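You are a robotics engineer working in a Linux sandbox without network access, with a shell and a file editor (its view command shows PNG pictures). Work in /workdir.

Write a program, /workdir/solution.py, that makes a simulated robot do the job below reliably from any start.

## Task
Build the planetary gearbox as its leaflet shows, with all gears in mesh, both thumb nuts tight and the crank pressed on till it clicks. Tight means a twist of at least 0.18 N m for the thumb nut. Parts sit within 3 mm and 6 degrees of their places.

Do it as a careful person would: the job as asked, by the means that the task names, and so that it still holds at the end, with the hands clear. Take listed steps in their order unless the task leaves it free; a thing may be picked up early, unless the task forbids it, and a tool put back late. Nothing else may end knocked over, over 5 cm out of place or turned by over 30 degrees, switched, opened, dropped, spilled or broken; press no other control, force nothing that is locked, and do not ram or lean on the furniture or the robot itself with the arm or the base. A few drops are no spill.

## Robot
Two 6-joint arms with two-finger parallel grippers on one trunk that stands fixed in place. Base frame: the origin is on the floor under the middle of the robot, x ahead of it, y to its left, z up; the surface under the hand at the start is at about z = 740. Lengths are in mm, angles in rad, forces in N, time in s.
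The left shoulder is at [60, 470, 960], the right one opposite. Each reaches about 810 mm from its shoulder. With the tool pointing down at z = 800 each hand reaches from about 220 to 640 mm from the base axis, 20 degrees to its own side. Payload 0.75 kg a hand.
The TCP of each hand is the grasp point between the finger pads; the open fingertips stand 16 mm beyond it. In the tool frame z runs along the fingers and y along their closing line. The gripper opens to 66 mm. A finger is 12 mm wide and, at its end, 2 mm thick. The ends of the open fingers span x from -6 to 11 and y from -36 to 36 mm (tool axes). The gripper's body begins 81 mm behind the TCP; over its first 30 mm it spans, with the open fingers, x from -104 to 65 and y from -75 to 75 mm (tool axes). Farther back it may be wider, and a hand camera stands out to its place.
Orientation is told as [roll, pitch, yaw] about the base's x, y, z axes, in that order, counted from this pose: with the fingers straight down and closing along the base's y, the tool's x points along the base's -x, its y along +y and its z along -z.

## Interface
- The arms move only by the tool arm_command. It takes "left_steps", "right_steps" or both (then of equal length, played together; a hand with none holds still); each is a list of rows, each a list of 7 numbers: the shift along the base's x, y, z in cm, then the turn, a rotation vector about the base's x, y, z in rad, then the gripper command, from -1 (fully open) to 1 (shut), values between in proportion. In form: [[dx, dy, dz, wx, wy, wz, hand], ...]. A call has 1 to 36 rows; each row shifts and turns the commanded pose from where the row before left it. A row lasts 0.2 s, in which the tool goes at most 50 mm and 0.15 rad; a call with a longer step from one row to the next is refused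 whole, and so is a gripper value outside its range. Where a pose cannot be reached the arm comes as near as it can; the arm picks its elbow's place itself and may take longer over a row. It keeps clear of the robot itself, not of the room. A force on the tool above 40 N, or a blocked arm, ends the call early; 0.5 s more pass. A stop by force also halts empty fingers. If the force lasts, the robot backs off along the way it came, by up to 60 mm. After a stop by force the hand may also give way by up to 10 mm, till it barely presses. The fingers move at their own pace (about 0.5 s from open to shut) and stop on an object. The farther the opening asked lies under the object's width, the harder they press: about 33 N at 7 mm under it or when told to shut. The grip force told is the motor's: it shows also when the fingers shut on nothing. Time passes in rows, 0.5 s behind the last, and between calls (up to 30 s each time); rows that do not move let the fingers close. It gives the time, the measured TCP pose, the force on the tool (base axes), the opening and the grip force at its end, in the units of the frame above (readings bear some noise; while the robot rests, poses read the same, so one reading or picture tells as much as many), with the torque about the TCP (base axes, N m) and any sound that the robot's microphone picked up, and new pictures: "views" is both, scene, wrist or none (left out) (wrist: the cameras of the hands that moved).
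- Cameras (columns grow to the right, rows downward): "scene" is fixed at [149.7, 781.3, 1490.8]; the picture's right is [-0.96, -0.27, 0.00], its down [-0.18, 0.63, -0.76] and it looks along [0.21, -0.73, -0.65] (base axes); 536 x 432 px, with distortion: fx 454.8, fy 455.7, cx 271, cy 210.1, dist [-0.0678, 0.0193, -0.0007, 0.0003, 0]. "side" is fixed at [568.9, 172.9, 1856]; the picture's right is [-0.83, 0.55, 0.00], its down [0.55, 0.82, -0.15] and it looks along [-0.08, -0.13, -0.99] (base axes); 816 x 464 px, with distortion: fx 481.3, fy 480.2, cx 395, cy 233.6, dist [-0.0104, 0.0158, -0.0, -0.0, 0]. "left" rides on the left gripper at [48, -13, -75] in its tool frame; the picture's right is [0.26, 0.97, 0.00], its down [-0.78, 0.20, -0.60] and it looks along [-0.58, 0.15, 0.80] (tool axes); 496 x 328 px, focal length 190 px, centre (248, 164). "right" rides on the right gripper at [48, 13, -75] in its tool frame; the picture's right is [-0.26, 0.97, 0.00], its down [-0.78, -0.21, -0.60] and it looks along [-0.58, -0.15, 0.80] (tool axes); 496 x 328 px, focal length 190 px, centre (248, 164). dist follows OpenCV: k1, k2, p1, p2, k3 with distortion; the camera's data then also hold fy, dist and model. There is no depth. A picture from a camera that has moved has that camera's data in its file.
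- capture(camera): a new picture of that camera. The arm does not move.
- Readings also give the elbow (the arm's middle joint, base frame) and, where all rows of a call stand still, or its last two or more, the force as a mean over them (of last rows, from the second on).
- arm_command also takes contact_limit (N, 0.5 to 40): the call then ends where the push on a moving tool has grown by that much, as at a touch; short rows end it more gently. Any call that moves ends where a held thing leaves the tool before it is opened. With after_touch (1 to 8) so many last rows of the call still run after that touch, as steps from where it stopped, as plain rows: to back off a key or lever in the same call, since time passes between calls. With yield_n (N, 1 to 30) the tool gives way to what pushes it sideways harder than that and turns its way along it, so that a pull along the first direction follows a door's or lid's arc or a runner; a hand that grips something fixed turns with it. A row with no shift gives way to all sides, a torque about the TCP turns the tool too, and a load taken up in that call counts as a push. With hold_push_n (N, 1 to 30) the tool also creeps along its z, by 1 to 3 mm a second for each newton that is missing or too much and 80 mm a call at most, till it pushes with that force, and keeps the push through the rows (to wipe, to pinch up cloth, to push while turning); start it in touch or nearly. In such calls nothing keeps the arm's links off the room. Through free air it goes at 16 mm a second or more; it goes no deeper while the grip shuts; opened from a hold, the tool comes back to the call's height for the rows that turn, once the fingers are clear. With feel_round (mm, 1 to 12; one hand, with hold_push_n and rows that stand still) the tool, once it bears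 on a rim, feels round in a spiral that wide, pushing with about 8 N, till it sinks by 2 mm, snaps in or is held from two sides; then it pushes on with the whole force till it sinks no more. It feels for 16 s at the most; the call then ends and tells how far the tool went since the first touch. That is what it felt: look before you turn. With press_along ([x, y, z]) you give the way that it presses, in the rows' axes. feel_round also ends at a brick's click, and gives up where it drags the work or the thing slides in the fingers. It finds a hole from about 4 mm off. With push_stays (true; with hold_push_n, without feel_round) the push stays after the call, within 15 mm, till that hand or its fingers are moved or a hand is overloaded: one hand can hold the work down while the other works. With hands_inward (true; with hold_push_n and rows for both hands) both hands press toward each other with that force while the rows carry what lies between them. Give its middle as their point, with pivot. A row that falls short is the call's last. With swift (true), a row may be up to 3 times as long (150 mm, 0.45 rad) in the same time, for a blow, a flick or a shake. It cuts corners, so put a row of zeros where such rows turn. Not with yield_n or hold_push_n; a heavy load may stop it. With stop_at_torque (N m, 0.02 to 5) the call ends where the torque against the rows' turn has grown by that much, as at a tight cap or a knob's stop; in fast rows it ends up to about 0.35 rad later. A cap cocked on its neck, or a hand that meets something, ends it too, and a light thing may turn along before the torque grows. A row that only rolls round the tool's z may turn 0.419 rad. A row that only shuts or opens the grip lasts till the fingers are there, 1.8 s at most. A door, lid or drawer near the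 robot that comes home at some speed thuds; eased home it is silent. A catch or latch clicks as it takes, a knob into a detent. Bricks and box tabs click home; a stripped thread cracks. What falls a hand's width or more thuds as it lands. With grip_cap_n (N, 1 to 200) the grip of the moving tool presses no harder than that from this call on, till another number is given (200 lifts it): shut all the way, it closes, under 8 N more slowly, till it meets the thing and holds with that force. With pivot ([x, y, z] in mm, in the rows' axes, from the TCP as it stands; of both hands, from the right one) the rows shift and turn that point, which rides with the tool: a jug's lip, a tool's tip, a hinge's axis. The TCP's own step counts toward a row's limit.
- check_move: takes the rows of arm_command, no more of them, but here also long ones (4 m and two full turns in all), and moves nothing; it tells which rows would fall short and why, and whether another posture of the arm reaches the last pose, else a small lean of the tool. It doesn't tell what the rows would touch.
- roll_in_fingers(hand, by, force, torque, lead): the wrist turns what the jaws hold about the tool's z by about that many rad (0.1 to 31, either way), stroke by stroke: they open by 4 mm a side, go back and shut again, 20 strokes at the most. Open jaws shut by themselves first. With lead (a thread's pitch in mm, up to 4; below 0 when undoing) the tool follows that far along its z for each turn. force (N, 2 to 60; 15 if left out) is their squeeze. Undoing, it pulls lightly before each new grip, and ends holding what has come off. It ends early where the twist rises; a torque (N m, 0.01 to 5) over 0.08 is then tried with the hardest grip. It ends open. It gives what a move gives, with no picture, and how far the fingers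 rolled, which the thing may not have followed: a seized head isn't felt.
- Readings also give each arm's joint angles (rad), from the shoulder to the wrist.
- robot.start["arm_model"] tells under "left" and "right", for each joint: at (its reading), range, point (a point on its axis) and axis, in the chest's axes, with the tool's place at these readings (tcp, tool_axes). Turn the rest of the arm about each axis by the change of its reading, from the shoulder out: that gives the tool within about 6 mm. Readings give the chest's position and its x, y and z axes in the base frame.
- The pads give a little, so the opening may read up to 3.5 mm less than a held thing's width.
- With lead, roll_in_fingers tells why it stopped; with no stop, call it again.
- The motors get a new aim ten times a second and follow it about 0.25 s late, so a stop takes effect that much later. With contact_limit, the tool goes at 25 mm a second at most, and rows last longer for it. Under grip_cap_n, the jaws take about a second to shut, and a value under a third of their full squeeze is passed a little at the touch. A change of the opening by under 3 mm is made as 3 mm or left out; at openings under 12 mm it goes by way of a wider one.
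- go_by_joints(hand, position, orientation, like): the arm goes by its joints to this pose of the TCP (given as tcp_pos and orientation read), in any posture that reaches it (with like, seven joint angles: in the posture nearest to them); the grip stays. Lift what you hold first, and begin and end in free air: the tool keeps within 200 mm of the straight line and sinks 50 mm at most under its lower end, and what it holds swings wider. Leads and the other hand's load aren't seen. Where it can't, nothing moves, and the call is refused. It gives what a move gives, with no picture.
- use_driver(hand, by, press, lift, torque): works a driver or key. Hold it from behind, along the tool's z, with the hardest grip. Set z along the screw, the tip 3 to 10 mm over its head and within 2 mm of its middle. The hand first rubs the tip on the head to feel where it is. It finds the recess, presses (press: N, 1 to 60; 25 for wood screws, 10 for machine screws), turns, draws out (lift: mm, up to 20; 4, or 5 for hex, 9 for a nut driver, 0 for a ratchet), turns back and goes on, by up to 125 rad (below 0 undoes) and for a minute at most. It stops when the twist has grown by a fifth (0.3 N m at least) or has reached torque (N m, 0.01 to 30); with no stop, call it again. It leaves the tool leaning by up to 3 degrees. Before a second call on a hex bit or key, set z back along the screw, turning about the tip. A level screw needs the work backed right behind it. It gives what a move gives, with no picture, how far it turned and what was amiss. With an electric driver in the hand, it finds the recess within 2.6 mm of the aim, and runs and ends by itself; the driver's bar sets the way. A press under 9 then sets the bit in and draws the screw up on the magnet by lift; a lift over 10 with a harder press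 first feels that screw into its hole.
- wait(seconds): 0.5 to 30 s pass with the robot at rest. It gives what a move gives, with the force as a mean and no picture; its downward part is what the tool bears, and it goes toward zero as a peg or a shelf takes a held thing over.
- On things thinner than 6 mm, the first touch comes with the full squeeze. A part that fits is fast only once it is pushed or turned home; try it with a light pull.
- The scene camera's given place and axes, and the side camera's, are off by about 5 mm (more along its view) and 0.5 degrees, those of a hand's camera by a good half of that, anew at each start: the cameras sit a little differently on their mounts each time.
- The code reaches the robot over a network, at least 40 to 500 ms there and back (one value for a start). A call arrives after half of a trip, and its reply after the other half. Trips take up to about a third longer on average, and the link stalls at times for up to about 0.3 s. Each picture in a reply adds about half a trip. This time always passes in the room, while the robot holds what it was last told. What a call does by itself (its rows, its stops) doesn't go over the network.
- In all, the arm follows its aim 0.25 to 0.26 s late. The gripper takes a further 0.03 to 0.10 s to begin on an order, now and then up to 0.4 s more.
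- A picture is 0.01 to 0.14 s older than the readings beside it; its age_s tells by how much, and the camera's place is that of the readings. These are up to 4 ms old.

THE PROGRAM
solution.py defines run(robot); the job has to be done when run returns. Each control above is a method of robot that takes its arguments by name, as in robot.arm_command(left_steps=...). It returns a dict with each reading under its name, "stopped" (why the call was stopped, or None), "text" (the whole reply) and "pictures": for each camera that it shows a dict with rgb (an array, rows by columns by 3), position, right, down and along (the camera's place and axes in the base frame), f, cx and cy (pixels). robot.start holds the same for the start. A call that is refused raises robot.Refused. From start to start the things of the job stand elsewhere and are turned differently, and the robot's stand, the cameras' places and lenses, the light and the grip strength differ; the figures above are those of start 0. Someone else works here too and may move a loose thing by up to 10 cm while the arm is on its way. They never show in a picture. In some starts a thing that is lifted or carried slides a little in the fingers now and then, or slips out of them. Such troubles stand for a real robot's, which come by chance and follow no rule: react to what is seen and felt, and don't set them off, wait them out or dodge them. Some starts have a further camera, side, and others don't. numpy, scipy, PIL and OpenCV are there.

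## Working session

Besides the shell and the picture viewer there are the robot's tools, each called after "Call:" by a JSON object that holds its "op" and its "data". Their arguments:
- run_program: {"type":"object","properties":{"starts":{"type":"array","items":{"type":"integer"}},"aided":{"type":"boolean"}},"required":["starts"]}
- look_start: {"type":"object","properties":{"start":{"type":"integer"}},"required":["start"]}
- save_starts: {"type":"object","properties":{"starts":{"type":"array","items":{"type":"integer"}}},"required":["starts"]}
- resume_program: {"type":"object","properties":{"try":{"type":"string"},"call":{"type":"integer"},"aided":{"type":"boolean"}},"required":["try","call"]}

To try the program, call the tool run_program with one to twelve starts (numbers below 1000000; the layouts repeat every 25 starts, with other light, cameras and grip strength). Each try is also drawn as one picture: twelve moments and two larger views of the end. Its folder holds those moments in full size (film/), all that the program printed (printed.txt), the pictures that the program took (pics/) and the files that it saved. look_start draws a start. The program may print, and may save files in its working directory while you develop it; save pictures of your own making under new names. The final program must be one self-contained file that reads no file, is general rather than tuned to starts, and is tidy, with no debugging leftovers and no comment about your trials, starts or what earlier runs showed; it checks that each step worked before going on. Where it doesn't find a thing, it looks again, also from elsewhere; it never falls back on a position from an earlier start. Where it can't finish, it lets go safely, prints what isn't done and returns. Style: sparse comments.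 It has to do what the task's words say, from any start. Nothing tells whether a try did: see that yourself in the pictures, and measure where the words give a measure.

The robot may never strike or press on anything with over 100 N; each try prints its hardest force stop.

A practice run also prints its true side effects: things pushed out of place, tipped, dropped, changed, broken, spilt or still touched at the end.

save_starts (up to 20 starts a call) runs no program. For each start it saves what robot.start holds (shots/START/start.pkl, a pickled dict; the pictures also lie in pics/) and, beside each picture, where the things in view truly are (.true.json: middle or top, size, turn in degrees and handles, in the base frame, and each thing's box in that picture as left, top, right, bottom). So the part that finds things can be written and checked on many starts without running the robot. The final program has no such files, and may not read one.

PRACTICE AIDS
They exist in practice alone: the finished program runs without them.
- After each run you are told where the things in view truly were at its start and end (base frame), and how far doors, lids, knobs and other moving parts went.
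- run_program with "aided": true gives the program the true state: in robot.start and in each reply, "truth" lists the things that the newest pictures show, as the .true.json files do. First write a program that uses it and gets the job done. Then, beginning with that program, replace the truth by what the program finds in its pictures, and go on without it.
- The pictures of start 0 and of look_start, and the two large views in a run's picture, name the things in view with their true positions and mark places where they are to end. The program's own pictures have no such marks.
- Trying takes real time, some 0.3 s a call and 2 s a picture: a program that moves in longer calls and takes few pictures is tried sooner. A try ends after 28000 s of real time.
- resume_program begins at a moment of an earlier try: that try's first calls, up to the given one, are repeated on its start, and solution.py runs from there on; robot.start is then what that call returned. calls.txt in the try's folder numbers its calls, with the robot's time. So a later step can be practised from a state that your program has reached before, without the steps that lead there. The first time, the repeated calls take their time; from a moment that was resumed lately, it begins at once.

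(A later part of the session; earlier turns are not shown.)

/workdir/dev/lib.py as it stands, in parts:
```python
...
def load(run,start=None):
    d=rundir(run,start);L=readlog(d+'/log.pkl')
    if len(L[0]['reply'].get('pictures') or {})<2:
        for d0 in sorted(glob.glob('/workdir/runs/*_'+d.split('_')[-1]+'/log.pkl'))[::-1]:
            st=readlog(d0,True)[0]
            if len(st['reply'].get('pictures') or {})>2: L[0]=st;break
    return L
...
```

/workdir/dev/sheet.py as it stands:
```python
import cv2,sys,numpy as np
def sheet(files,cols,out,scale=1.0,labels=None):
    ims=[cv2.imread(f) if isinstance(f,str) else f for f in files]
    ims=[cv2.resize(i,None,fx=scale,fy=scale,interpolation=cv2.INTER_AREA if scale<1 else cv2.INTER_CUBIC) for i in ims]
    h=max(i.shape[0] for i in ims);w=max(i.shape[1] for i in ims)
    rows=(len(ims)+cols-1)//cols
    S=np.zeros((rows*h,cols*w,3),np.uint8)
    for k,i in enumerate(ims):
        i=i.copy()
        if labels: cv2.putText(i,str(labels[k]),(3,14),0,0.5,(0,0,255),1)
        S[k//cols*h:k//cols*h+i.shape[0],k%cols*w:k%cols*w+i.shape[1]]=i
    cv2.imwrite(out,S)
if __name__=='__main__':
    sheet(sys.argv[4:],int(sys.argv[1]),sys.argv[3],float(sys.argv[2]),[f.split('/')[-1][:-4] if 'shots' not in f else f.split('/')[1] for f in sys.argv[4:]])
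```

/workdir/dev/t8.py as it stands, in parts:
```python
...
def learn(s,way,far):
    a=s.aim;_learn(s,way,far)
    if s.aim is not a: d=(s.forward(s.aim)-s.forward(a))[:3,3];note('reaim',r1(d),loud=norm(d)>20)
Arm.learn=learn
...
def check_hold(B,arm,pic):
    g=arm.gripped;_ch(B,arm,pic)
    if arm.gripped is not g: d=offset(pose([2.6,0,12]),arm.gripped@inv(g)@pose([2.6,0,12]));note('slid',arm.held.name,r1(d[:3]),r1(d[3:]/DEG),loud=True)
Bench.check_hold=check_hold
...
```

Call:
{"op": "run_program", "data": {"starts": [15,29,19,23,27,28,32,33,34,35]}}

```text
start 15: the program ran to its end; ended at 2349 s after 933 calls; force stops 0; side effects: none; picture: runs/048_start15/film.png
truly, at the start (base frame, mm): gearbox base middle [554.0, -36.0, 786.0], turned 39.0 degrees; thrust bearing middle [409.0, 122.0, 744.0], turned -55.0 degrees; pulley carrier middle [657.0, -375.0, 755.0], turned -106.0 degrees; geared carrier middle [495.0, -189.0, 756.0], turned 64.0 degrees; ring gear middle [553.0, 161.0, 750.0], turned -50.0 degrees; ring gear middle [354.0, 318.0, 750.0], turned -10.0 degrees; planet gear middle [488.0, -453.0, 747.0], turned 6.0 degrees; planet gear middle [593.0, -185.0, 747.0], turned -125.0 degrees; planet gear middle [308.0, -349.0, 747.0], turned -39.0 degrees; planet gear middle [541.0, -350.0, 747.0], turned -132.0 degrees; planet gear middle [389.0, -202.0, 747.0], turned -35.0 degrees; planet gear middle [315.0, -201.0, 747.0], turned 48.0 degrees; sun gear middle [584.0, -245.0, 758.0], turned -105.0 degrees; bridge bar middle [278.0, 115.0, 744.0], turned -88.0 degrees; thumb nut middle [551.0, 340.0, 747.0], turned 147.0 degrees; thumb nut middle [674.0, 371.0, 747.0], turned -128.0 degrees
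truly, at the end (base frame, mm): gearbox base middle [344.0, 4.0, 786.0], turned 37.0 degrees; thrust bearing middle [344.0, 4.0, 754.0], turned -130.0 degrees; pulley carrier middle [344.0, -3.0, 774.0], turned -86.0 degrees; geared carrier middle [337.0, 4.0, 792.0], turned 179.0 degrees; ring gear middle [343.0, 4.0, 801.0], turned -143.0 degrees; ring gear middle [343.0, 4.0, 781.0], turned -143.0 degrees; planet gear middle [368.0, 21.0, 783.0], turned 27.0 degrees; planet gear middle [313.0, 4.0, 803.0], turned 8.0 degrees; planet gear middle [359.0, 30.0, 803.0], turned -22.0 degrees; planet gear middle [317.0, 17.0, 783.0], turned -4.0 degrees; planet gear middle [346.0, -26.0, 783.0], turned -154.0 degrees; planet gear middle [358.0, -22.0, 803.0], turned -52.0 degrees; sun gear middle [343.0, 4.0, 814.0], turned -85.0 degrees; bridge bar middle [343.0, 4.0, 815.0], turned -143.0 degrees; thumb nut middle [393.0, 41.0, 826.0], turned 25.0 degrees; thumb nut middle [294.0, -33.0, 826.0], turned 142.0 degrees
[199] slid ring [-0.  0.  0.] [0. 0. 0.] | [203] slid ring [-0.  0.  0.] [0. 0. 0.] | [205] slid ring [-0.  0.  0.] [0. 0. 0.] | [355] slid ring [-0.  0.  0.] [0. 0. 0.] | [357] slid ring [-0.  0.  0.] [0. 0. 0.] | [359] slid ring [-0.  0.  0.] [0. 0. 0.] | [929] heard snap [ 1.7 -3.8 25.4] | DONE

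start 29: the program ran to its end; ended at 2362 s after 1020 calls; force stops 0; side effects: none; picture: runs/048_start29/film.png
truly, at the start (base frame, mm): gearbox base middle [521.0, -18.0, 786.0], turned -78.0 degrees; thrust bearing middle [494.0, 187.0, 744.0], turned 49.0 degrees; pulley carrier middle [662.0, -175.0, 755.0], turned 61.0 degrees; geared carrier middle [561.0, -167.0, 756.0], turned -22.0 degrees; ring gear middle [615.0, 181.0, 750.0], turned -33.0 degrees; ring gear middle [360.0, 178.0, 750.0], turned -179.0 degrees; planet gear middle [343.0, -351.0, 747.0], turned -166.0 degrees; planet gear middle [447.0, -239.0, 747.0], turned -18.0 degrees; planet gear middle [669.0, -421.0, 747.0], turned -14.0 degrees; planet gear middle [473.0, -400.0, 747.0], turned 29.0 degrees; planet gear middle [466.0, -147.0, 747.0], turned -156.0 degrees; planet gear middle [730.0, -280.0, 747.0], turned -21.0 degrees; sun gear middle [338.0, 46.0, 758.0], turned -33.0 degrees; bridge bar middle [405.0, 35.0, 744.0], turned -88.0 degrees; thumb nut middle [540.0, 363.0, 747.0], turned 58.0 degrees; thumb nut middle [457.0, 319.0, 747.0], turned 94.0 degrees
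truly, at the end (base frame, mm): gearbox base middle [363.0, 13.0, 786.0], turned -142.0 degrees; thrust bearing middle [363.0, 13.0, 754.0], turned 26.0 degrees; pulley carrier middle [365.0, 20.0, 774.0], turned 67.0 degrees; geared carrier middle [362.0, 20.0, 792.0], turned 98.0 degrees; ring gear middle [363.0, 14.0, 801.0], turned -142.0 degrees; ring gear middle [363.0, 13.0, 781.0], turned 38.0 degrees; planet gear middle [340.0, -5.0, 803.0], turned -7.0 degrees; planet gear middle [381.0, -10.0, 783.0], turned 83.0 degrees; planet gear middle [359.0, 43.0, 803.0], turned 82.0 degrees; planet gear middle [333.0, 10.0, 783.0], turned 22.0 degrees; planet gear middle [374.0, 41.0, 783.0], turned 53.0 degrees; planet gear middle [391.0, 2.0, 803.0], turned 143.0 degrees; sun gear middle [363.0, 13.0, 814.0], turned -52.0 degrees; bridge bar middle [363.0, 13.0, 815.0], turned -143.0 degrees; thumb nut middle [314.0, -25.0, 826.0], turned -41.0 degrees; thumb nut middle [411.0, 51.0, 826.0], turned 25.0 degrees
[244] slid ring [0. 0. 0.] [0. 0. 0.] | [247] slid ring [0. 0. 0.] [0. 0. 0.] | [253] slid ring [0. 0. 0.] [0. 0. 0.] | [395] slid ring [-0.  0.  0.] [0. 0. 0.] | [414] slid ring [-0.  0.  0.] [0. 0. 0.] | [417] slid ring [-0.  0.  0.] [0. 0. 0.] | [421] slid ring [-0.  0.  0.] [0. 0. 0.] | [1016] heard snap [-0.8 -1.9 22.3] | DONE

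start 19: the program ran to its end; ended at 2205 s after 956 calls; force stops 0; side effects: none; picture: runs/048_start19/film.png
truly, at the start (base frame, mm): gearbox base middle [518.0, 33.0, 786.0], turned 116.0 degrees; thrust bearing middle [341.0, -295.0, 744.0], turned 57.0 degrees; pulley carrier middle [571.0, -150.0, 755.0], turned 11.0 degrees; geared carrier middle [328.0, -81.0, 756.0], turned -52.0 degrees; ring gear middle [540.0, 219.0, 750.0], turned -89.0 degrees; ring gear middle [349.0, 192.0, 750.0], turned -91.0 degrees; planet gear middle [581.0, -285.0, 747.0], turned 141.0 degrees; planet gear middle [421.0, -336.0, 747.0], turned 79.0 degrees; planet gear middle [495.0, -150.0, 747.0], turned 49.0 degrees; planet gear middle [509.0, -261.0, 747.0], turned -136.0 degrees; planet gear middle [284.0, -311.0, 747.0], turned -57.0 degrees; planet gear middle [465.0, -470.0, 747.0], turned 173.0 degrees; sun gear middle [387.0, -234.0, 758.0], turned -99.0 degrees; bridge bar middle [341.0, 36.0, 744.0], turned 159.0 degrees; thumb nut middle [672.0, 255.0, 747.0], turned -62.0 degrees; thumb nut middle [566.0, 371.0, 747.0], turned -14.0 degrees
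truly, at the end (base frame, mm): gearbox base middle [338.0, 22.0, 786.0], turned 39.0 degrees; thrust bearing middle [338.0, 22.0, 754.0], turned 79.0 degrees; pulley carrier middle [339.0, 15.0, 774.0], turned -81.0 degrees; geared carrier middle [342.0, 16.0, 792.0], turned -51.0 degrees; ring gear middle [338.0, 22.0, 801.0], turned -141.0 degrees; ring gear middle [339.0, 22.0, 781.0], turned 39.0 degrees; planet gear middle [309.0, 17.0, 803.0], turned 145.0 degrees; planet gear middle [343.0, -8.0, 783.0], turned -36.0 degrees; planet gear middle [349.0, 49.0, 803.0], turned 88.0 degrees; planet gear middle [310.0, 33.0, 783.0], turned -6.0 degrees; planet gear middle [357.0, -2.0, 803.0], turned -124.0 degrees; planet gear middle [362.0, 40.0, 783.0], turned -156.0 degrees; sun gear middle [338.0, 22.0, 814.0], turned -116.0 degrees; bridge bar middle [339.0, 23.0, 815.0], turned 39.0 degrees; thumb nut middle [290.0, -17.0, 826.0], turned -135.0 degrees; thumb nut middle [387.0, 60.0, 826.0], turned -110.0 degrees
[198] slid ring [-0.  0.  0.] [0. 0. 0.] | [200] slid ring [-0.  0.  0.] [0. 0. 0.] | [204] slid ring [-0.  0.  0.] [0. 0. 0.] | [358] slid ring [-0.  0. -0.] [0. 0. 0.] | [360] slid ring [-0.  0. -0.] [0. 0. 0.] | [362] slid ring [-0.  0. -0.] [0. 0. 0.] | [952] heard snap [ 3.5  6.1 24.8] | DONE

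start 23: the program ran to its end; ended at 2170 s after 991 calls; force stops 0; side effects: none; picture: runs/048_start23/film.png
truly, at the start (base frame, mm): gearbox base middle [506.0, 110.0, 786.0], turned 4.0 degrees; thrust bearing middle [270.0, 106.0, 744.0], turned 79.0 degrees; pulley carrier middle [408.0, -397.0, 755.0], turned 73.0 degrees; geared carrier middle [461.0, -75.0, 756.0], turned -79.0 degrees; ring gear middle [519.0, 266.0, 750.0], turned 89.0 degrees; ring gear middle [338.0, 341.0, 750.0], turned 31.0 degrees; planet gear middle [565.0, -74.0, 747.0], turned -101.0 degrees; planet gear middle [473.0, -267.0, 747.0], turned -47.0 degrees; planet gear middle [343.0, 6.0, 747.0], turned -13.0 degrees; planet gear middle [241.0, -174.0, 747.0], turned 61.0 degrees; planet gear middle [399.0, 12.0, 747.0], turned 2.0 degrees; planet gear middle [319.0, -201.0, 747.0], turned -59.0 degrees; sun gear middle [428.0, -194.0, 758.0], turned 141.0 degrees; bridge bar middle [297.0, 161.0, 744.0], turned -177.0 degrees; thumb nut middle [630.0, 311.0, 747.0], turned -86.0 degrees; thumb nut middle [358.0, 216.0, 747.0], turned -24.0 degrees
truly, at the end (base frame, mm): gearbox base middle [349.0, 9.0, 786.0], turned 30.0 degrees; thrust bearing middle [348.0, 9.0, 754.0], turned 111.0 degrees; pulley carrier middle [343.0, 12.0, 774.0], turned 151.0 degrees; geared carrier middle [355.0, 5.0, 792.0], turned -31.0 degrees; ring gear middle [349.0, 9.0, 801.0], turned 31.0 degrees; ring gear middle [349.0, 9.0, 781.0], turned -149.0 degrees; planet gear middle [375.0, -7.0, 803.0], turned -161.0 degrees; planet gear middle [349.0, -21.0, 783.0], turned -164.0 degrees; planet gear middle [323.0, -6.0, 803.0], turned -133.0 degrees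; planet gear middle [323.0, 23.0, 783.0], turned 17.0 degrees; planet gear middle [349.0, 38.0, 803.0], turned -13.0 degrees; sun gear middle [349.0, 8.0, 814.0], turned 177.0 degrees; bridge bar middle [349.0, 8.0, 815.0], turned -150.0 degrees; thumb nut middle [295.0, -23.0, 826.0], turned 79.0 degrees; thumb nut middle [402.0, 40.0, 826.0], turned -106.0 degrees; hand crank middle [356.0, 21.0, 837.0], turned 60.0 degrees
[233] slid ring [0. 0. 0.] [0. 0. 0.] | [237] slid ring [0. 0. 0.] [0. 0. 0.] | [239] slid ring [0. 0. 0.] [0. 0. 0.] | [245] slid ring [-0.1 -0.3 -0.9] [-1.3  1.4 -2.8] | [248] slid ring [-0. -0. -0.] [0. 0. 0.] | [251] slid ring [-0. -0. -0.] [0. 0. 0.] | [389] slid ring [-0. -0.  0.] [0. 0. 0.] | [391] slid ring [-0. -0.  0.] [0. 0. 0.] | [393] slid ring [-0. -0.  0.] [0. 0. 0.] | [398] slid ring [-0. -0.  0.] [0. 0. 0.] | [403] slid ring [-0. -0.  0.] [0. 0. 0.] | [405] slid ring [-0. -0.  0.] [0. 0. 0.] | [409] slid ring [-0. -0.  0.] [0. 0. 0.] | [411] slid ring [-0. -0.  0.] [0. 0. 0.] | [415] slid ring [-0. -0.  0.] [0. 0. 0.] | [419] slid ring [-0. -0.  0.] [0. 0. 0.] | [421] slid ring [-0. -0.  0.] [0. 0. 0.] | [424] slid ring [-0. -0.  0.] [0. 0. 0.] | [987] heard snap [ 3.1  3.6 21.8] | DONE

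start 27: the program ran to its end; ended at 2547 s after 1141 calls; force stops 0; side effects: none; picture: runs/048_start27/film.png
truly, at the start (base frame, mm): gearbox base middle [455.0, 68.0, 786.0], turned -93.0 degrees; thrust bearing middle [629.0, -109.0, 744.0], turned -57.0 degrees; pulley carrier middle [685.0, -182.0, 755.0], turned 7.0 degrees; geared carrier middle [355.0, -245.0, 756.0], turned 147.0 degrees; ring gear middle [556.0, 276.0, 750.0], turned 94.0 degrees; ring gear middle [379.0, 245.0, 750.0], turned 175.0 degrees; planet gear middle [584.0, 127.0, 747.0], turned -63.0 degrees; planet gear middle [498.0, -238.0, 747.0], turned -168.0 degrees; planet gear middle [555.0, -6.0, 747.0], turned 88.0 degrees; planet gear middle [612.0, -234.0, 747.0], turned 94.0 degrees; planet gear middle [320.0, -110.0, 747.0], turned 154.0 degrees; planet gear middle [544.0, -322.0, 747.0], turned -41.0 degrees; sun gear middle [285.0, 38.0, 758.0], turned -109.0 degrees; bridge bar middle [353.0, 81.0, 744.0], turned -94.0 degrees; thumb nut middle [446.0, 441.0, 747.0], turned -94.0 degrees; thumb nut middle [638.0, 164.0, 747.0], turned 8.0 degrees
truly, at the end (base frame, mm): gearbox base middle [342.0, 18.0, 786.0], turned -162.0 degrees; thrust bearing middle [342.0, 18.0, 754.0], turned -66.0 degrees; pulley carrier middle [349.0, 20.0, 774.0], turned 17.0 degrees; geared carrier middle [343.0, 11.0, 792.0], turned -80.0 degrees; ring gear middle [342.0, 18.0, 801.0], turned 18.0 degrees; ring gear middle [342.0, 17.0, 781.0], turned 19.0 degrees; planet gear middle [365.0, 36.0, 803.0], turned 19.0 degrees; planet gear middle [335.0, -11.0, 783.0], turned -112.0 degrees; planet gear middle [314.0, 28.0, 803.0], turned 51.0 degrees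; planet gear middle [347.0, -12.0, 803.0], turned 172.0 degrees; planet gear middle [320.0, 38.0, 783.0], turned -142.0 degrees; planet gear middle [371.0, 26.0, 783.0], turned -23.0 degrees; sun gear middle [342.0, 18.0, 814.0], turned -106.0 degrees; bridge bar middle [342.0, 18.0, 815.0], turned 18.0 degrees; thumb nut middle [401.0, 37.0, 826.0], turned 143.0 degrees; thumb nut middle [283.0, -2.0, 826.0], turned -101.0 degrees
[254] slid ring [ 0.1 -0.2  1.8] [-0.  -3.5 -3.7] | [256] slid ring [ 0.  0. -0.] [0. 0. 0.] | [260] slid ring [ 0.  0. -0.] [0. 0. 0.] | [427] slid ring [-0.  0. -0.] [0. 0. 0.] | [429] slid ring [-0.  0. -0.] [0. 0. 0.] | [433] slid ring [-0.  0. -0.] [0. 0. 0.] | [439] slid ring [-0.  0. -0.] [0. 0. 0.] | [441] slid ring [ 0.1 -0.  -0.6] [-0.7 -5.5 -1.7] | [443] slid ring [ 0.  0. -0.] [0. 0. 0.] | [449] slid ring [ 0.  0. -0.] [0. 0. 0.] | [451] slid ring [ 0.  0. -0.] [0. 0. 0.] | [453] slid ring [ 0.  0. -0.] [0. 0. 0.] | [459] slid ring [ 0.  0. -0.] [0. 0. 0.] | [462] slid ring [ 0.  0. -0.] [0. 0. 0.] | [466] slid ring [ 0.  0. -0.] [0. 0. 0.] | [1137] heard snap [-3.2 -3.5 21.6] | DONE

start 28: the program ran to its end; ended at 2612 s after 1028 calls; force stops 0; side effects: none; picture: runs/048_start28/film.png
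truly, at the start (base frame, mm): gearbox base middle [481.0, -7.0, 786.0], turned -87.0 degrees; thrust bearing middle [652.0, -77.0, 744.0], turned 126.0 degrees; pulley carrier middle [409.0, -469.0, 755.0], turned -107.0 degrees; geared carrier middle [617.0, -234.0, 756.0], turned -65.0 degrees; ring gear middle [555.0, 165.0, 750.0], turned -87.0 degrees; ring gear middle [343.0, 188.0, 750.0], turned 115.0 degrees; planet gear middle [371.0, -169.0, 747.0], turned -107.0 degrees; planet gear middle [689.0, -380.0, 747.0], turned 170.0 degrees; planet gear middle [411.0, -337.0, 747.0], turned 88.0 degrees; planet gear middle [426.0, -259.0, 747.0], turned 85.0 degrees; planet gear middle [533.0, -188.0, 747.0], turned 17.0 degrees; planet gear middle [309.0, -234.0, 747.0], turned 114.0 degrees; sun gear middle [509.0, -350.0, 758.0], turned 19.0 degrees; bridge bar middle [310.0, 11.0, 744.0], turned -125.0 degrees; thumb nut middle [457.0, 288.0, 747.0], turned 37.0 degrees; thumb nut middle [564.0, 274.0, 747.0], turned 68.0 degrees
truly, at the end (base frame, mm): gearbox base middle [344.0, 18.0, 786.0], turned -135.0 degrees; thrust bearing middle [344.0, 18.0, 754.0], turned 147.0 degrees; pulley carrier middle [349.0, 13.0, 774.0], turned -45.0 degrees; geared carrier middle [349.0, 13.0, 792.0], turned -45.0 degrees; ring gear middle [344.0, 18.0, 801.0], turned -135.0 degrees; ring gear middle [344.0, 18.0, 781.0], turned 45.0 degrees; planet gear middle [352.0, 47.0, 783.0], turned -90.0 degrees; planet gear middle [365.0, -3.0, 803.0], turned 124.0 degrees; planet gear middle [365.0, -3.0, 783.0], turned -150.0 degrees; planet gear middle [315.0, 10.0, 783.0], turned 60.0 degrees; planet gear middle [315.0, 11.0, 803.0], turned 1.0 degrees; planet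 gear middle [352.0, 47.0, 803.0], turned 153.0 degrees; sun gear middle [344.0, 17.0, 814.0], turned 41.0 degrees; bridge bar middle [344.0, 18.0, 815.0], turned -136.0 degrees; thumb nut middle [388.0, 61.0, 826.0], turned -30.0 degrees; thumb nut middle [300.0, -26.0, 826.0], turned 0.0 degrees
[218] slid ring [0. 0. 0.] [0. 0. 0.] | [221] slid ring [0. 0. 0.] [0. 0. 0.] | [224] slid ring [-0.6 -0.3 -0.5] [ 0.1 -0.3 -2.9] | [408] slid ring [-0.  0.  0.] [0. 0. 0.] | [410] slid ring [-0.  0.  0.] [0. 0. 0.] | [412] slid ring [-0.  0.  0.] [0. 0. 0.] | [1024] heard snap [-1.1 -2.7 20.5] | DONE

start 32: the program ran to its end; ended at 2876 s after 1225 calls; force stops 0; side effects: none; picture: runs/048_start32/film.png
truly, at the start (base frame, mm): gearbox base middle [473.0, 19.0, 786.0], turned -84.0 degrees; thrust bearing middle [307.0, -157.0, 744.0], turned -59.0 degrees; pulley carrier middle [390.0, -145.0, 755.0], turned 128.0 degrees; geared carrier middle [606.0, 32.0, 756.0], turned -34.0 degrees; ring gear middle [519.0, 211.0, 750.0], turned -92.0 degrees; ring gear middle [352.0, 266.0, 750.0], turned 157.0 degrees; planet gear middle [519.0, -372.0, 747.0], turned 105.0 degrees; planet gear middle [656.0, -428.0, 747.0], turned 128.0 degrees; planet gear middle [492.0, -142.0, 747.0], turned 116.0 degrees; planet gear middle [387.0, -236.0, 747.0], turned -170.0 degrees; planet gear middle [340.0, -337.0, 747.0], turned 180.0 degrees; planet gear middle [626.0, -295.0, 747.0], turned 138.0 degrees; sun gear middle [531.0, -283.0, 758.0], turned -75.0 degrees; bridge bar middle [320.0, 10.0, 744.0], turned 30.0 degrees; thumb nut middle [631.0, 302.0, 747.0], turned -57.0 degrees; thumb nut middle [648.0, 200.0, 747.0], turned 2.0 degrees
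truly, at the end (base frame, mm): gearbox base middle [347.0, 15.0, 786.0], turned -133.0 degrees; thrust bearing middle [347.0, 15.0, 754.0], turned -51.0 degrees; pulley carrier middle [343.0, 20.0, 774.0], turned 134.0 degrees; geared carrier middle [348.0, 8.0, 792.0], turned -84.0 degrees; ring gear middle [347.0, 15.0, 781.0], turned -133.0 degrees; ring gear middle [347.0, 15.0, 801.0], turned 47.0 degrees; planet gear middle [339.0, -13.0, 783.0], turned -171.0 degrees; planet gear middle [320.0, 27.0, 803.0], turned 174.0 degrees; planet gear middle [372.0, 33.0, 803.0], turned 115.0 degrees; planet gear middle [376.0, 23.0, 783.0], turned -21.0 degrees; planet gear middle [326.0, 36.0, 783.0], turned -53.0 degrees; planet gear middle [351.0, -15.0, 803.0], turned 55.0 degrees; sun gear middle [347.0, 15.0, 814.0], turned -56.0 degrees; bridge bar middle [347.0, 15.0, 815.0], turned 47.0 degrees; thumb nut middle [389.0, 61.0, 826.0], turned 93.0 degrees; thumb nut middle [305.0, -30.0, 826.0], turned -65.0 degrees
 ring [ 0.  0. -0.] [0. 0. 0.] | [553] slid ring [ 0.  0. -0.] [0. 0. 0.] | [562] slid ring [ 0.  0. -0.] [0. 0. 0.] | [565] slid ring [ 0.  0. -0.] [0. 0. 0.] | [567] slid ring [ 0.  0. -0.] [0. 0. 0.] | [574] slid ring [ 0.  0. -0.] [0. 0. 0.] | [577] slid ring [ 0.  0. -0.] [0. 0. 0.] | [581] slid ring [ 0.  0. -0.] [0. 0. 0.] | [586] slid ring [ 0.  0. -0.] [0. 0. 0.] | [588] slid ring [ 0.  0. -0.] [0. 0. 0.] | [596] slid ring [ 0.  0. -0.] [0. 0. 0.] | [600] slid ring [ 0.  0. -0.] [0. 0. 0.] | [602] slid ring [ 0.  0. -0.] [0. 0. 0.] | [606] slid ring [ 0.  0. -0.] [0. 0. 0.] | [612] slid ring [-0.3  0.  -1.1] [ 0.   8.1 -0.6] | [614] slid ring [ 0.  0. -0.] [0. 0. 0.] | [617] slid ring [ 0.  0. -0.] [0. 0. 0.] | [621] slid ring [ 0.  0. -0.]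 [0. 0. 0.] | [623] slid ring [ 0.  0. -0.] [0. 0. 0.] | [625] slid ring [ 0.  0. -0.] [0. 0. 0.] | [1221] heard snap [ 1.8  2.  23.9] | DONE

start 33: the program ran to its end; ended at 2120 s after 1023 calls; force stops 0; side effects: none; picture: runs/048_start33/film.png
truly, at the start (base frame, mm): gearbox base middle [536.0, 84.0, 786.0], turned -167.0 degrees; thrust bearing middle [456.0, -310.0, 744.0], turned 98.0 degrees; pulley carrier middle [665.0, -326.0, 755.0], turned -157.0 degrees; geared carrier middle [387.0, -47.0, 756.0], turned -159.0 degrees; ring gear middle [552.0, 264.0, 750.0], turned -9.0 degrees; ring gear middle [322.0, 274.0, 750.0], turned 84.0 degrees; planet gear middle [295.0, -84.0, 747.0], turned -46.0 degrees; planet gear middle [615.0, -202.0, 747.0], turned 18.0 degrees; planet gear middle [304.0, -142.0, 747.0], turned -94.0 degrees; planet gear middle [393.0, -127.0, 747.0], turned 94.0 degrees; planet gear middle [549.0, -78.0, 747.0], turned -160.0 degrees; planet gear middle [541.0, -386.0, 747.0], turned -135.0 degrees; sun gear middle [490.0, -144.0, 758.0], turned 78.0 degrees; bridge bar middle [385.0, 91.0, 744.0], turned -103.0 degrees; thumb nut middle [528.0, 406.0, 747.0], turned -66.0 degrees; thumb nut middle [582.0, 381.0, 747.0], turned 102.0 degrees
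truly, at the end (base frame, mm): gearbox base middle [342.0, 22.0, 786.0], turned -161.0 degrees; thrust bearing middle [341.0, 23.0, 754.0], turned 147.0 degrees; pulley carrier middle [335.0, 20.0, 774.0], turned -158.0 degrees; geared carrier middle [336.0, 19.0, 792.0], turned -151.0 degrees; ring gear middle [342.0, 23.0, 781.0], turned 19.0 degrees; ring gear middle [341.0, 22.0, 801.0], turned 19.0 degrees; planet gear middle [365.0, 4.0, 783.0], turned 59.0 degrees; planet gear middle [342.0, 52.0, 803.0], turned 76.0 degrees; planet gear middle [316.0, 8.0, 803.0], turned -106.0 degrees; planet gear middle [314.0, 11.0, 783.0], turned 59.0 degrees; planet gear middle [368.0, 6.0, 803.0], turned 133.0 degrees; planet gear middle [346.0, 52.0, 783.0], turned -90.0 degrees; sun gear middle [341.0, 22.0, 814.0], turned 89.0 degrees; bridge bar middle [341.0, 22.0, 815.0], turned -161.0 degrees; thumb nut middle [400.0, 42.0, 826.0], turned -166.0 degrees; thumb nut middle [283.0, 2.0, 826.0], turned -52.0 degrees
[254] slid ring [-0.  0.  0.] [0. 0. 0.] | [257] slid ring [-0.  0.  0.] [0. 0. 0.] | [259] slid ring [-0.  0.  0.] [0. 0. 0.] | [393] slid ring [0. 0. 0.] [0. 0. 0.] | [395] slid ring [0. 0. 0.] [0. 0. 0.] | [399] slid ring [0. 0. 0.] [0. 0. 0.] | [554] TROUBLE the bridge isn't where it was | [1019] heard snap [ 6.   8.6 26.9] | DONE

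start 34: the program ran to its end; ended at 2224 s after 1050 calls; force stops 0; side effects: none; picture: runs/048_start34/film.png
truly, at the start (base frame, mm): gearbox base middle [491.0, -20.0, 786.0], turned -93.0 degrees; thrust bearing middle [273.0, -317.0, 744.0], turned -120.0 degrees; pulley carrier middle [517.0, -205.0, 755.0], turned -96.0 degrees; geared carrier middle [609.0, -51.0, 756.0], turned -89.0 degrees; ring gear middle [506.0, 212.0, 750.0], turned 9.0 degrees; ring gear middle [344.0, 198.0, 750.0], turned 103.0 degrees; planet gear middle [289.0, -378.0, 747.0], turned 156.0 degrees; planet gear middle [627.0, -142.0, 747.0], turned 37.0 degrees; planet gear middle [371.0, -215.0, 747.0], turned 6.0 degrees; planet gear middle [464.0, -342.0, 747.0], turned -137.0 degrees; planet gear middle [465.0, -478.0, 747.0], turned -61.0 degrees; planet gear middle [437.0, -156.0, 747.0], turned -144.0 degrees; sun gear middle [308.0, -230.0, 758.0], turned -5.0 degrees; bridge bar middle [291.0, -43.0, 744.0], turned 99.0 degrees; thumb nut middle [659.0, 270.0, 747.0], turned 43.0 degrees; thumb nut middle [379.0, 318.0, 747.0], turned 97.0 degrees
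truly, at the end (base frame, mm): gearbox base middle [340.0, 9.0, 786.0], turned -131.0 degrees; thrust bearing middle [340.0, 9.0, 754.0], turned -76.0 degrees; pulley carrier middle [339.0, 2.0, 774.0], turned -102.0 degrees; geared carrier middle [334.0, 7.0, 792.0], turned -159.0 degrees; ring gear middle [340.0, 10.0, 801.0], turned -131.0 degrees; ring gear middle [340.0, 10.0, 781.0], turned 49.0 degrees; planet gear middle [345.0, 39.0, 803.0], turned -152.0 degrees; planet gear middle [363.0, -10.0, 803.0], turned 60.0 degrees; planet gear middle [334.0, -20.0, 783.0], turned 33.0 degrees; planet gear middle [318.0, 29.0, 783.0], turned -28.0 degrees; planet gear middle [312.0, -1.0, 803.0], turned 179.0 degrees; sun gear middle [340.0, 9.0, 814.0], turned 28.0 degrees; bridge bar middle [340.0, 10.0, 815.0], turned 49.0 degrees; thumb nut middle [299.0, -38.0, 826.0], turned 176.0 degrees; thumb nut middle [381.0, 56.0, 826.0], turned 36.0 degrees; hand crank middle [330.0, -2.0, 837.0], turned -131.0 degrees
[173] slid ring [-0.  0. -0.] [0. 0. 0.] | [180] slid ring [-0.  0. -0.] [0. 0. 0.] | [183] slid ring [-0.  0. -0.] [0. 0. 0.] | [365] slid ring [ 0. -0.  0.] [0. 0. 0.] | [367] slid ring [ 0. -0.  0.] [0. 0. 0.] | [370] slid ring [ 0. -0.  0.] [0. 0. 0.] | [381] slid ring [ 0. -0.  0.] [0. 0. 0.] | [384] slid ring [ 0. -0.  0.] [0. 0. 0.] | [386] slid ring [ 0. -0.  0.] [0. 0. 0.] | [1046] heard snap [-1.7 -4.3 24.6] | DONE

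start 35: the program ran to its end; ended at 2391 s after 1139 calls; force stops 0; side effects: none; picture: runs/048_start35/film.png
truly, at the start (base frame, mm): gearbox base middle [484.0, -113.0, 786.0], turned -112.0 degrees; thrust bearing middle [646.0, -181.0, 744.0], turned -25.0 degrees; pulley carrier middle [422.0, -352.0, 755.0], turned 173.0 degrees; geared carrier middle [319.0, -258.0, 756.0], turned -41.0 degrees; ring gear middle [575.0, 127.0, 750.0], turned -96.0 degrees; ring gear middle [389.0, 129.0, 750.0], turned -128.0 degrees; planet gear middle [680.0, -370.0, 747.0], turned 4.0 degrees; planet gear middle [661.0, -468.0, 747.0], turned 4.0 degrees; planet gear middle [644.0, -65.0, 747.0], turned -90.0 degrees; planet gear middle [381.0, -463.0, 747.0], turned -178.0 degrees; planet gear middle [285.0, -356.0, 747.0], turned -144.0 degrees; planet gear middle [540.0, -470.0, 747.0], turned -38.0 degrees; sun gear middle [350.0, -393.0, 758.0], turned -97.0 degrees; bridge bar middle [367.0, -107.0, 744.0], turned -92.0 degrees; thumb nut middle [309.0, 250.0, 747.0], turned 22.0 degrees; thumb nut middle [591.0, 255.0, 747.0], turned 21.0 degrees
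truly, at the end (base frame, mm): gearbox base middle [335.0, -1.0, 786.0], turned -133.0 degrees; thrust bearing middle [335.0, -1.0, 754.0], turned -7.0 degrees; pulley carrier middle [329.0, -3.0, 774.0], turned -162.0 degrees; geared carrier middle [340.0, -6.0, 792.0], turned -40.0 degrees; ring gear middle [335.0, -1.0, 801.0], turned -133.0 degrees; ring gear middle [335.0, -1.0, 781.0], turned 47.0 degrees; planet gear middle [358.0, -20.0, 803.0], turned 149.0 degrees; planet gear middle [307.0, -11.0, 803.0], turned 27.0 degrees; planet gear middle [341.0, 28.0, 803.0], turned -31.0 degrees; planet gear middle [358.0, -21.0, 783.0], turned 151.0 degrees; planet gear middle [341.0, 28.0, 783.0], turned 91.0 degrees; planet gear middle [307.0, -10.0, 783.0], turned -27.0 degrees; sun gear middle [335.0, -1.0, 814.0], turned -95.0 degrees; bridge bar middle [335.0, -1.0, 815.0], turned -133.0 degrees; thumb nut middle [377.0, 44.0, 826.0], turned -69.0 degrees; thumb nut middle [293.0, -47.0, 826.0], turned 9.0 degrees
ng [-8.4 -0.8  0. ] [ 0.  -0.1 10. ] | [213] slid green [0.4 0.2 0. ] [0.3 6.5 0.4] | [232] slid green [ 0.5  0.  -0.4] [0.4 8.1 0.3] | [232] TROUBLE the green has turned too far in the fingers | [327] slid ring [-0. -0.  0.] [0. 0. 0.] | [329] slid ring [-0. -0.  0.] [0. 0. 0.] | [331] slid ring [-0. -0.  0.] [0. 0. 0.] | [338] slid ring [-0.  -0.1 -0.3] [-0.3 -4.6 -2.4] | [342] slid ring [-0. -0.  0.] [0. 0. 0.] | [344] slid ring [-0. -0.  0.] [0. 0. 0.] | [351] slid ring [-0. -0.  0.] [0. 0. 0.] | [353] slid ring [-0. -0.  0.] [0. 0. 0.] | [355] slid ring [-0. -0.  0.] [0. 0. 0.] | [359] slid ring [-0. -0.  0.] [0. 0. 0.] | [361] slid ring [-0. -0.  0.] [0. 0. 0.] | [363] slid ring [-0. -0.  0.] [0. 0. 0.] | [529] slid ring [ 0. -0.  0.] [0. 0.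 0.] | [531] slid ring [ 0. -0.  0.] [0. 0. 0.] | [533] slid ring [ 1.3 -0.1 -0.4] [ 0.3 -0.2 -1.6] | [1135] heard snap [ 3.6  6.1 23.1] | DONE
```

```bash
cd /workdir; sort -k2 -n /tmp/mem.log | tail -1; pkill -f "sleep 30"; cp -r src dev/src_v9; cp solution.py dev/sol_048.py
sed -i 's/if arm.gripped is not g:/if not np.allclose(arm.gripped,g):/' dev/t8.py
grep -v "slid ring \[ *-\?0\. *-\?0\. *-\?0\. *\] \[0" runs/048_start35/notes.txt | sed -n '/STEP 1 /,/STEP 5/p' | cut -c1-120 | grep -v "^\[[0-9]*\] put" | head -50; grep -v "slid ring \[ *-\?0\. *-\?0\. *-\?0\. *\] \[0" runs/048_start32/notes.txt | sed -n '/STEP 9/,/STEP 11/p' | cut -c1-120 | head -40
```

```text
07:31:55 2157 1826 6.52
[49] STEP 1 placing the base
[50] reaim [0.2 0.  0. ]
[52] reaim [ 0.  -0.  -0.1]
[54] reaim [-0.  -0.1 -0.1]
[56] pick bridge right lean 0 at [ 364.4 -105.   740.7] w 34.8 cost 1.2
[57] reaim [ 0.3 -0.  -0. ]
[58] reaim [0.1 0.2 0.1]
[63] lower bridge short -0.4 miss [-0.7  0.1] F [-2.8 -1.   7.8]
[66] reaim [-0.1  0.  -0.1]
[68] reaim [-0.   0.1  0. ]
[70] reaim [0.1 0.1 0.1]
[71] reaim [-0.   0.2  0.2]
[72] reaim [0.2 0.1 0.1]
[73] reaim [-0.1 -0.1 -0. ]
[74] reaim [-0. -0.  0.]
[76] reaim [-0.1 -0.1 -0.1]
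[77] reaim [-0. -0.  0.]
[79] pick crank right lean 0 at [255.6   8.6 752.3] w 11.2 cost 2.1
[80] reaim [ 0.  -0.1 -0.2]
[84] lower crank short -1.2 miss [0.9 0.3] F [-2.4 -0.2 10.9]
[87] reaim [-0.1 -0.1 -0.2]
[89] reaim [0.1 0.1 0. ]
[90] reaim [-0.1  0.2 -0.1]
[92] reaim [ 0.   0.  -0.2]
[94] reaim [ 0.   0.  -0.2]
[96] pick ring left lean 0 at [385.  130.5 740.2] w 10.9 cost 3.2
[97] reaim [-0.2  0.1 -0.2]
[98] slid ring [-8.4 -0.8  0. ] [ 0.  -0.1 10. ]
[102] lower ring short -0.0 miss [-1.   0.1] F [-2.1  2.   9.1]
[105] reaim [-0.1  0.1 -0.1]
[107] reaim [ 0.1 -0.1  0.3]
[108] reaim [0.  0.3 0.3]
[110] reaim [0.1 0.1 0.2]
[112] reaim [0.1 0.2 0.3]
[113] reaim [0.2 0.1 0.1]
[114] reaim [0.2 0.2 0.3]
[115] reaim [0.2 0.1 0.3]
[117] pick base right lean 0 at [ 482.  -110.8  740.3] w 9.6 cost 1.1
[118] reaim [0. 0. 0.]
[119] reaim [0. 0. 0.]
[120] reaim [0. 0. 0.]
[121] reaim [0. 0. 0.]
[122] reaim [0. 0. 0.]
[123] reaim [0. 0. 0.]
[124] reaim [0. 0. 0.]
[125] reaim [0. 0. 0.]
[129] reaim [-0.1 -0.1 -0.2]
[130] STEP 2 the bearing
[131] reaim [-0.2  0.1 -0.1]
[133] reaim [-0.1 -0.2 -0.2]
[402] STEP 9 the ring
[403] reaim [-0.1  0.2 -0.3]
[405] reaim [-0.1  0.1 -0.2]
[407] reaim [-0.3  0.3 -0.3]
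[408] reaim [-0.2  0.1 -0.3]
[410] pick ring left lean 0 at [352.5 266.9 740.4] w 10.8 cost 3.1
[411] reaim [-0.1  0.2 -0.1]
[413] reaim [ 0.1 -0.1  0.3]
[414] reaim [ 0.1 -0.1  0.4]
[416] reaim [ 0.1 -0.2  0.2]
[418] reaim [ 0.2 -0.1  0.2]
[419] reaim [ 0.1 -0.1  0. ]
[420] reaim [ 0.1 -0.   0.1]
[423] lower ring short 32.0 miss [ 0.5 -0.8] F [-2.6  5.9  6.7]
[424] reaim [-0.1 -0.  -0.1]
[425] slid ring [-0.6 -0.4 -0.5] [ 0.4 -6.7 -2.5]
[426] reaim [-0.  -0.2  0.2]
[428] reaim [ 0.1 -0.1  0.2]
[429] reaim [-0.2 -0.1  0.1]
[430] reaim [0.1 0.1 0. ]
[431] reaim [0.  0.1 0.2]
[435] lower ring short 31.9 miss [ 0.6 -0.7] F [-1.3  3.1  7.8]
[436] reaim [-0.1  0.3 -0.3]
[438] reaim [-0.3  0.2 -0.1]
[439] reaim [-0.   0.1  0. ]
[441] reaim [-0.   0.1  0.2]
[444] lower ring short 38.7 miss [-0.5  1. ] F [-2.1  2.4  8.2]
[445] reaim [-0.   0.2 -0.2]
[447] reaim [0.  0.1 0.1]
[449] reaim [-0.1 -0.   0.1]
[450] reaim [ 0.1  0.1 -0.1]
[451] reaim [ 0.2 -0.1  0.2]
[452] reaim [ 0.1 -0.1  0.2]
[455] lower ring short 39.7 miss [-0.8  2. ] F [-0.7  0.3  9.1]
[456] reaim [-0.1  0.1 -0.3]
[458] reaim [ 0.  -0.   0.1]
[460] reaim [-0.  -0.   0.1]
[462] reaim [ 0.  -0.1  0.3]
[463] reaim [ 0.1 -0.1  0.2]
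[464] reaim [ 0.  -0.   0.2]
```

```bash
cd /workdir && cat dev/catch.py | head -30; python3 dev/catch.py '048' 2>&1 | tail -20 | cut -c1-200; grep -h tighten runs/048*/notes.txt | grep -v STEP | awk '{print $3}' | tr '\n' ' '
```

```text
import glob,re,sys,collections
st=collections.defaultdict(lambda:collections.Counter())
for d in sorted(glob.glob('/workdir/runs/%s_start*'%sys.argv[1])):
    try: L=open(d+'/notes.txt').read().split('\n')
    except: continue
    cur=[];step=None
    for l in L:
        if 'STEP' in l: cur=[];step=l.split(' ',2)[2]
        m=re.search(r'lower (\w+) short (\S+)',l)
        if m: cur.append(m.group(2))
        if '] put ' in l: cur=[]
        m=re.search(r"feel \[.*touch: (\[.*?\]).*(True|False)",l)
        if m: cur.append(('F-' if m.group(2)=='True' else 'F+')+m.group(1).replace(' ',''))
        m=re.search(r'inserted (\w+)',l)
        if m:
            n=m.group(1);st[n]['n']+=1;st[n]['first']+=len(cur)==1;st[n]['F+']+=sum(c.startswith('F+') for c in cur);st[n]['F-']+=sum(c.startswith('F-') for c in cur)
            if len(cur)>1 and n in sys.argv[2:]: print(d[-11:],l.split()[0],step,' '.join(cur))
            cur=[]
for n in st: print(n,dict(st[n]))
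bearing {'n': 10, 'first': 8, 'F+': 0, 'F-': 0}
green {'n': 10, 'first': 9, 'F+': 0, 'F-': 0}
ring {'n': 20, 'first': 13, 'F+': 0, 'F-': 0}
planet {'n': 60, 'first': 40, 'F+': 0, 'F-': 0}
red {'n': 10, 'first': 7, 'F+': 0, 'F-': 0}
sun {'n': 10, 'first': 7, 'F+': 0, 'F-': 0}
bridge {'n': 10, 'first': 8, 'F+': 0, 'F-': 0}
nut {'n': 20, 'first': 19, 'F+': 0, 'F-': 0}
crank {'n': 10, 'first': 9, 'F+': 0, 'F-': 0}
0.32 0.3 0.32 0.31 0.3 0.3 0.3 0.23 0.31 0.31 0.31 0.3 0.31 0.31 0.28 0.32 0.31 0.31 0.29 0.33 0.32 0.33 
```

```bash
cd /workdir && sed -i "s/if s.aim is not a: d=(s.forward(s.aim)-s.forward(a))\[:3,3\];note('reaim',r1(d),loud=norm(d)>20)/d=(s.forward(s.aim)-s.forward(a))[:3,3]\n    if norm(d)>5: note('reaim',r1(d),loud=norm(d)>20)/" dev/t8.py && grep -n -A4 "^def learn" dev/t8.py
cat > dev/n.sh <<'EOF'
#!/bin/bash
# n.sh RUN START A B : notes between calls
grep -v "slid ring \[ *-\?0\. *-\?0\. *-\?0\. *\] \[0\|reaim" /workdir/runs/$1_start$2/notes.txt | awk -F'[][]' -v a=$3 -v b=$4 '$2>=a && $2<=b' | cut -c1-125
EOF
chmod +x dev/n.sh; dev/n.sh 048 32 402 640; python3 dev/catch.py 048 ring | grep -v "^[a-z]" | cut -c1-200
cat > /tmp/t.py <<'EOF'
exec(open('/workdir/dev/lib.py').read())
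for d in sorted(glob.glob('/workdir/runs/048_start*')):
    f=open(d+'/log.pkl','rb');S={}
    while True:
        try: e=pickle.load(f)
        except Exception: break
        if e['kind']=='fit' and e['who']=='<lambda>': S.setdefault(e['n'],[]).append(e['score'])
    m=np.array([s[0]-max(s[1:]) for s in S.values()]);print(d[-7:],len(m),'margin min %.3f med %.3f'%(m.min(),np.median(m)),[(n,np.round(s,2)) for n,s in S.items() if s[0]-max(s[1:])<0.0][:3])
EOF
python3 /tmp/t.py
```

```text
25:def learn(s,way,far):
26-    a=s.aim;_learn(s,way,far)
27-    d=(s.forward(s.aim)-s.forward(a))[:3,3]
28-    if norm(d)>5: note('reaim',r1(d),loud=norm(d)>20)
29-Arm.learn=learn
[402] stands red 0.2 True score 0.55 [-0.3 -0.4] None
[402] STEP 9 the ring
[410] pick ring left lean 0 at [352.5 266.9 740.4] w 10.8 cost 3.1
[423] lower ring short 32.0 miss [ 0.5 -0.8] F [-2.6  5.9  6.7]
[425] slid ring [-0.6 -0.4 -0.5] [ 0.4 -6.7 -2.5]
[435] lower ring short 31.9 miss [ 0.6 -0.7] F [-1.3  3.1  7.8]
[444] lower ring short 38.7 miss [-0.5  1. ] F [-2.1  2.4  8.2]
[455] lower ring short 39.7 miss [-0.8  2. ] F [-0.7  0.3  9.1]
[467] lower ring short 32.3 miss [-0.3 -0.8] F [-4.9  9.2  9.1]
[469] TROUBLE the ring has turned too far in the fingers
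[474] lower ring short -2.3 miss [ 1.1 -0.6] F [-2.7  1.6  4.9]
[477] put [352.5 266.9 740.4]
[520] search 17 []
[530] pick ring left lean 0 at [351.1 269.7 740.4] w 10.8 cost 3.1
[546] lower ring short 30.6 miss [ 0.6 -1. ] F [-2.5  3.3  9.7]
[548] slid ring [-0.5 -0.4 -0.2] [-0.5 -6.2 -2.1]
[560] lower ring short 38.5 miss [-0.   0.9] F [-0.3 -0.2  9.8]
[572] lower ring short 38.0 miss [ 0.2 -0.8] F [-4.3  7.1  9.2]
[584] lower ring short 39.9 miss [-1.2  1.8] F [0.8 0.3 9.5]
[598] lower ring short 37.5 miss [-0.   2.1] F [-1.9 -0.4 10.1]
[610] lower ring short 33.2 miss [-0.2  0.6] F [-1.1  1.9  8.9]
[612] slid ring [-0.3  0.  -1.1] [ 0.   8.1 -0.6]
[619] lower ring short 40.0 miss [-1.4  2.8] F [-0.1 -0.6  9.6]
[634] lower ring short 0.1 miss [0.4 0.1] F [-0.1  1.4  7. ]
[634] inserted ring [-0.4  1.7  0.3]
[638] stands ring 0.3 True score 0.57 [-0.3  0.5] None
[638] STEP 10 the planet
048_start23 [263] 4 the ring 57.3 0.6
048_start23 [431] 9 the ring 36.8 39.5 40.3 0.3
048_start27 [477] 9 the ring 32.6 22.0 41.1 0.2
048_start32 [269] 4 the ring 61.7 59.8 61.8 1.4
048_start32 [634] 9 the ring 30.6 38.5 38.0 39.9 37.5 33.2 40.0 0.1
048_start34 [397] 9 the ring 38.4 -0.7
048_start35 [374] 4 the ring 42.0 57.8 62.0 1.4
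start15 6 margin min 0.012 med 0.026 []
start19 6 margin min 0.001 med 0.031 []
start23 18 margin min -0.006 med 0.064 [(233, array([0.62, 0.62, 0.57])), (237, array([0.6 , 0.6 , 0.55])), (239, array([0.58, 0.59, 0.55]))]
start27 15 margin min 0.010 med 0.026 []
start28 6 margin min 0.010 med 0.040 []
start29 7 margin min 0.016 med 0.042 []
start32 53 margin min 0.007 med 0.020 []
start33 6 margin min -0.004 med 0.005 [(254, array([0.68, 0.68, 0.65])), (257, array([0.68, 0.68, 0.65])), (259, array([0.68, 0.69, 0.64]))]
start34 9 margin min 0.018 med 0.030 []
start35 16 margin min -0.011 med 0.045 [(98, array([0.78, 0.79, 0.71]))]
```

```bash
cd /workdir && cat dev/bias.py; python3 dev/catch.py '04[137]' ring | grep -v "^[a-qs-z]" | cut -c1-100
```

```text
exec(open('/workdir/dev/lib.py').read())
import re
exec(open('/workdir/dev/wrap.py').read().split("DEBUG=[False];PROXY=[None]")[1].split('def hook')[0])
rows={}
for d in sorted(glob.glob('/workdir/runs/%s_start*'%sys.argv[1])):
    if not os.path.exists(d+'/notes.txt'): continue
    L=open(d+'/notes.txt').read().split('\n');S=sorted(int(f.split('state')[-1][:-4]) for f in glob.glob(d+'/state*.pkl'))
    for l in L:
        m=re.match(r'\[(\d+)\] inserted (\w+) \[(.*)\]',l)
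        if m:
            n=int(m.group(1));off=np.array(m.group(3).split(),float);s=[x for x in S if n<=x<n+40]
            try: B=load_state(f'{d}/state{s[0]}.pkl',None);part,g,seat,left=B.latest
            except Exception as e: continue
            if part.name==m.group(2): rows.setdefault(part.name,[]).append((left[:3,:3].T@off)[:2])
for k,v in rows.items(): print(k,len(v),'mean',np.mean(v,0),'med',np.median(v,0),'sd',np.std(v,0))
/041_start0 [491] 4 the ring 57.0 F+[-0.3,-0.1,-6.5] 57.8 F+[-1.2,1.0,-44.1] 0.9
041_start16 [203] 4 the ring 59.8 F+[0.2,0.2,-57.6]
041_start18 [361] 9 the ring 17.2 F+[-0.9,-0.1,-18.8]
/043_start1 [225] 4 the ring 58.9 1.4
043_start20 [246] 4 the ring 58.2 60.2 0.6
047_start26 [296] 4 the ring 59.5 57.4 59.6 62.2 57.7 59.2 62.2 1.1
047_start29 [272] 4 the ring 62.7 46.4 0.7
047_start29 [473] 9 the ring 38.0 0.5
047_start30 [215] 4 the ring 54.6 0.7
047_start31 [255] 4 the ring 58.4 0.6
ring {'n': 34, 'first': 24, 'F+': 4, 'F-': 0}
red {'n': 16, 'first': 13, 'F+': 2, 'F-': 1}
```

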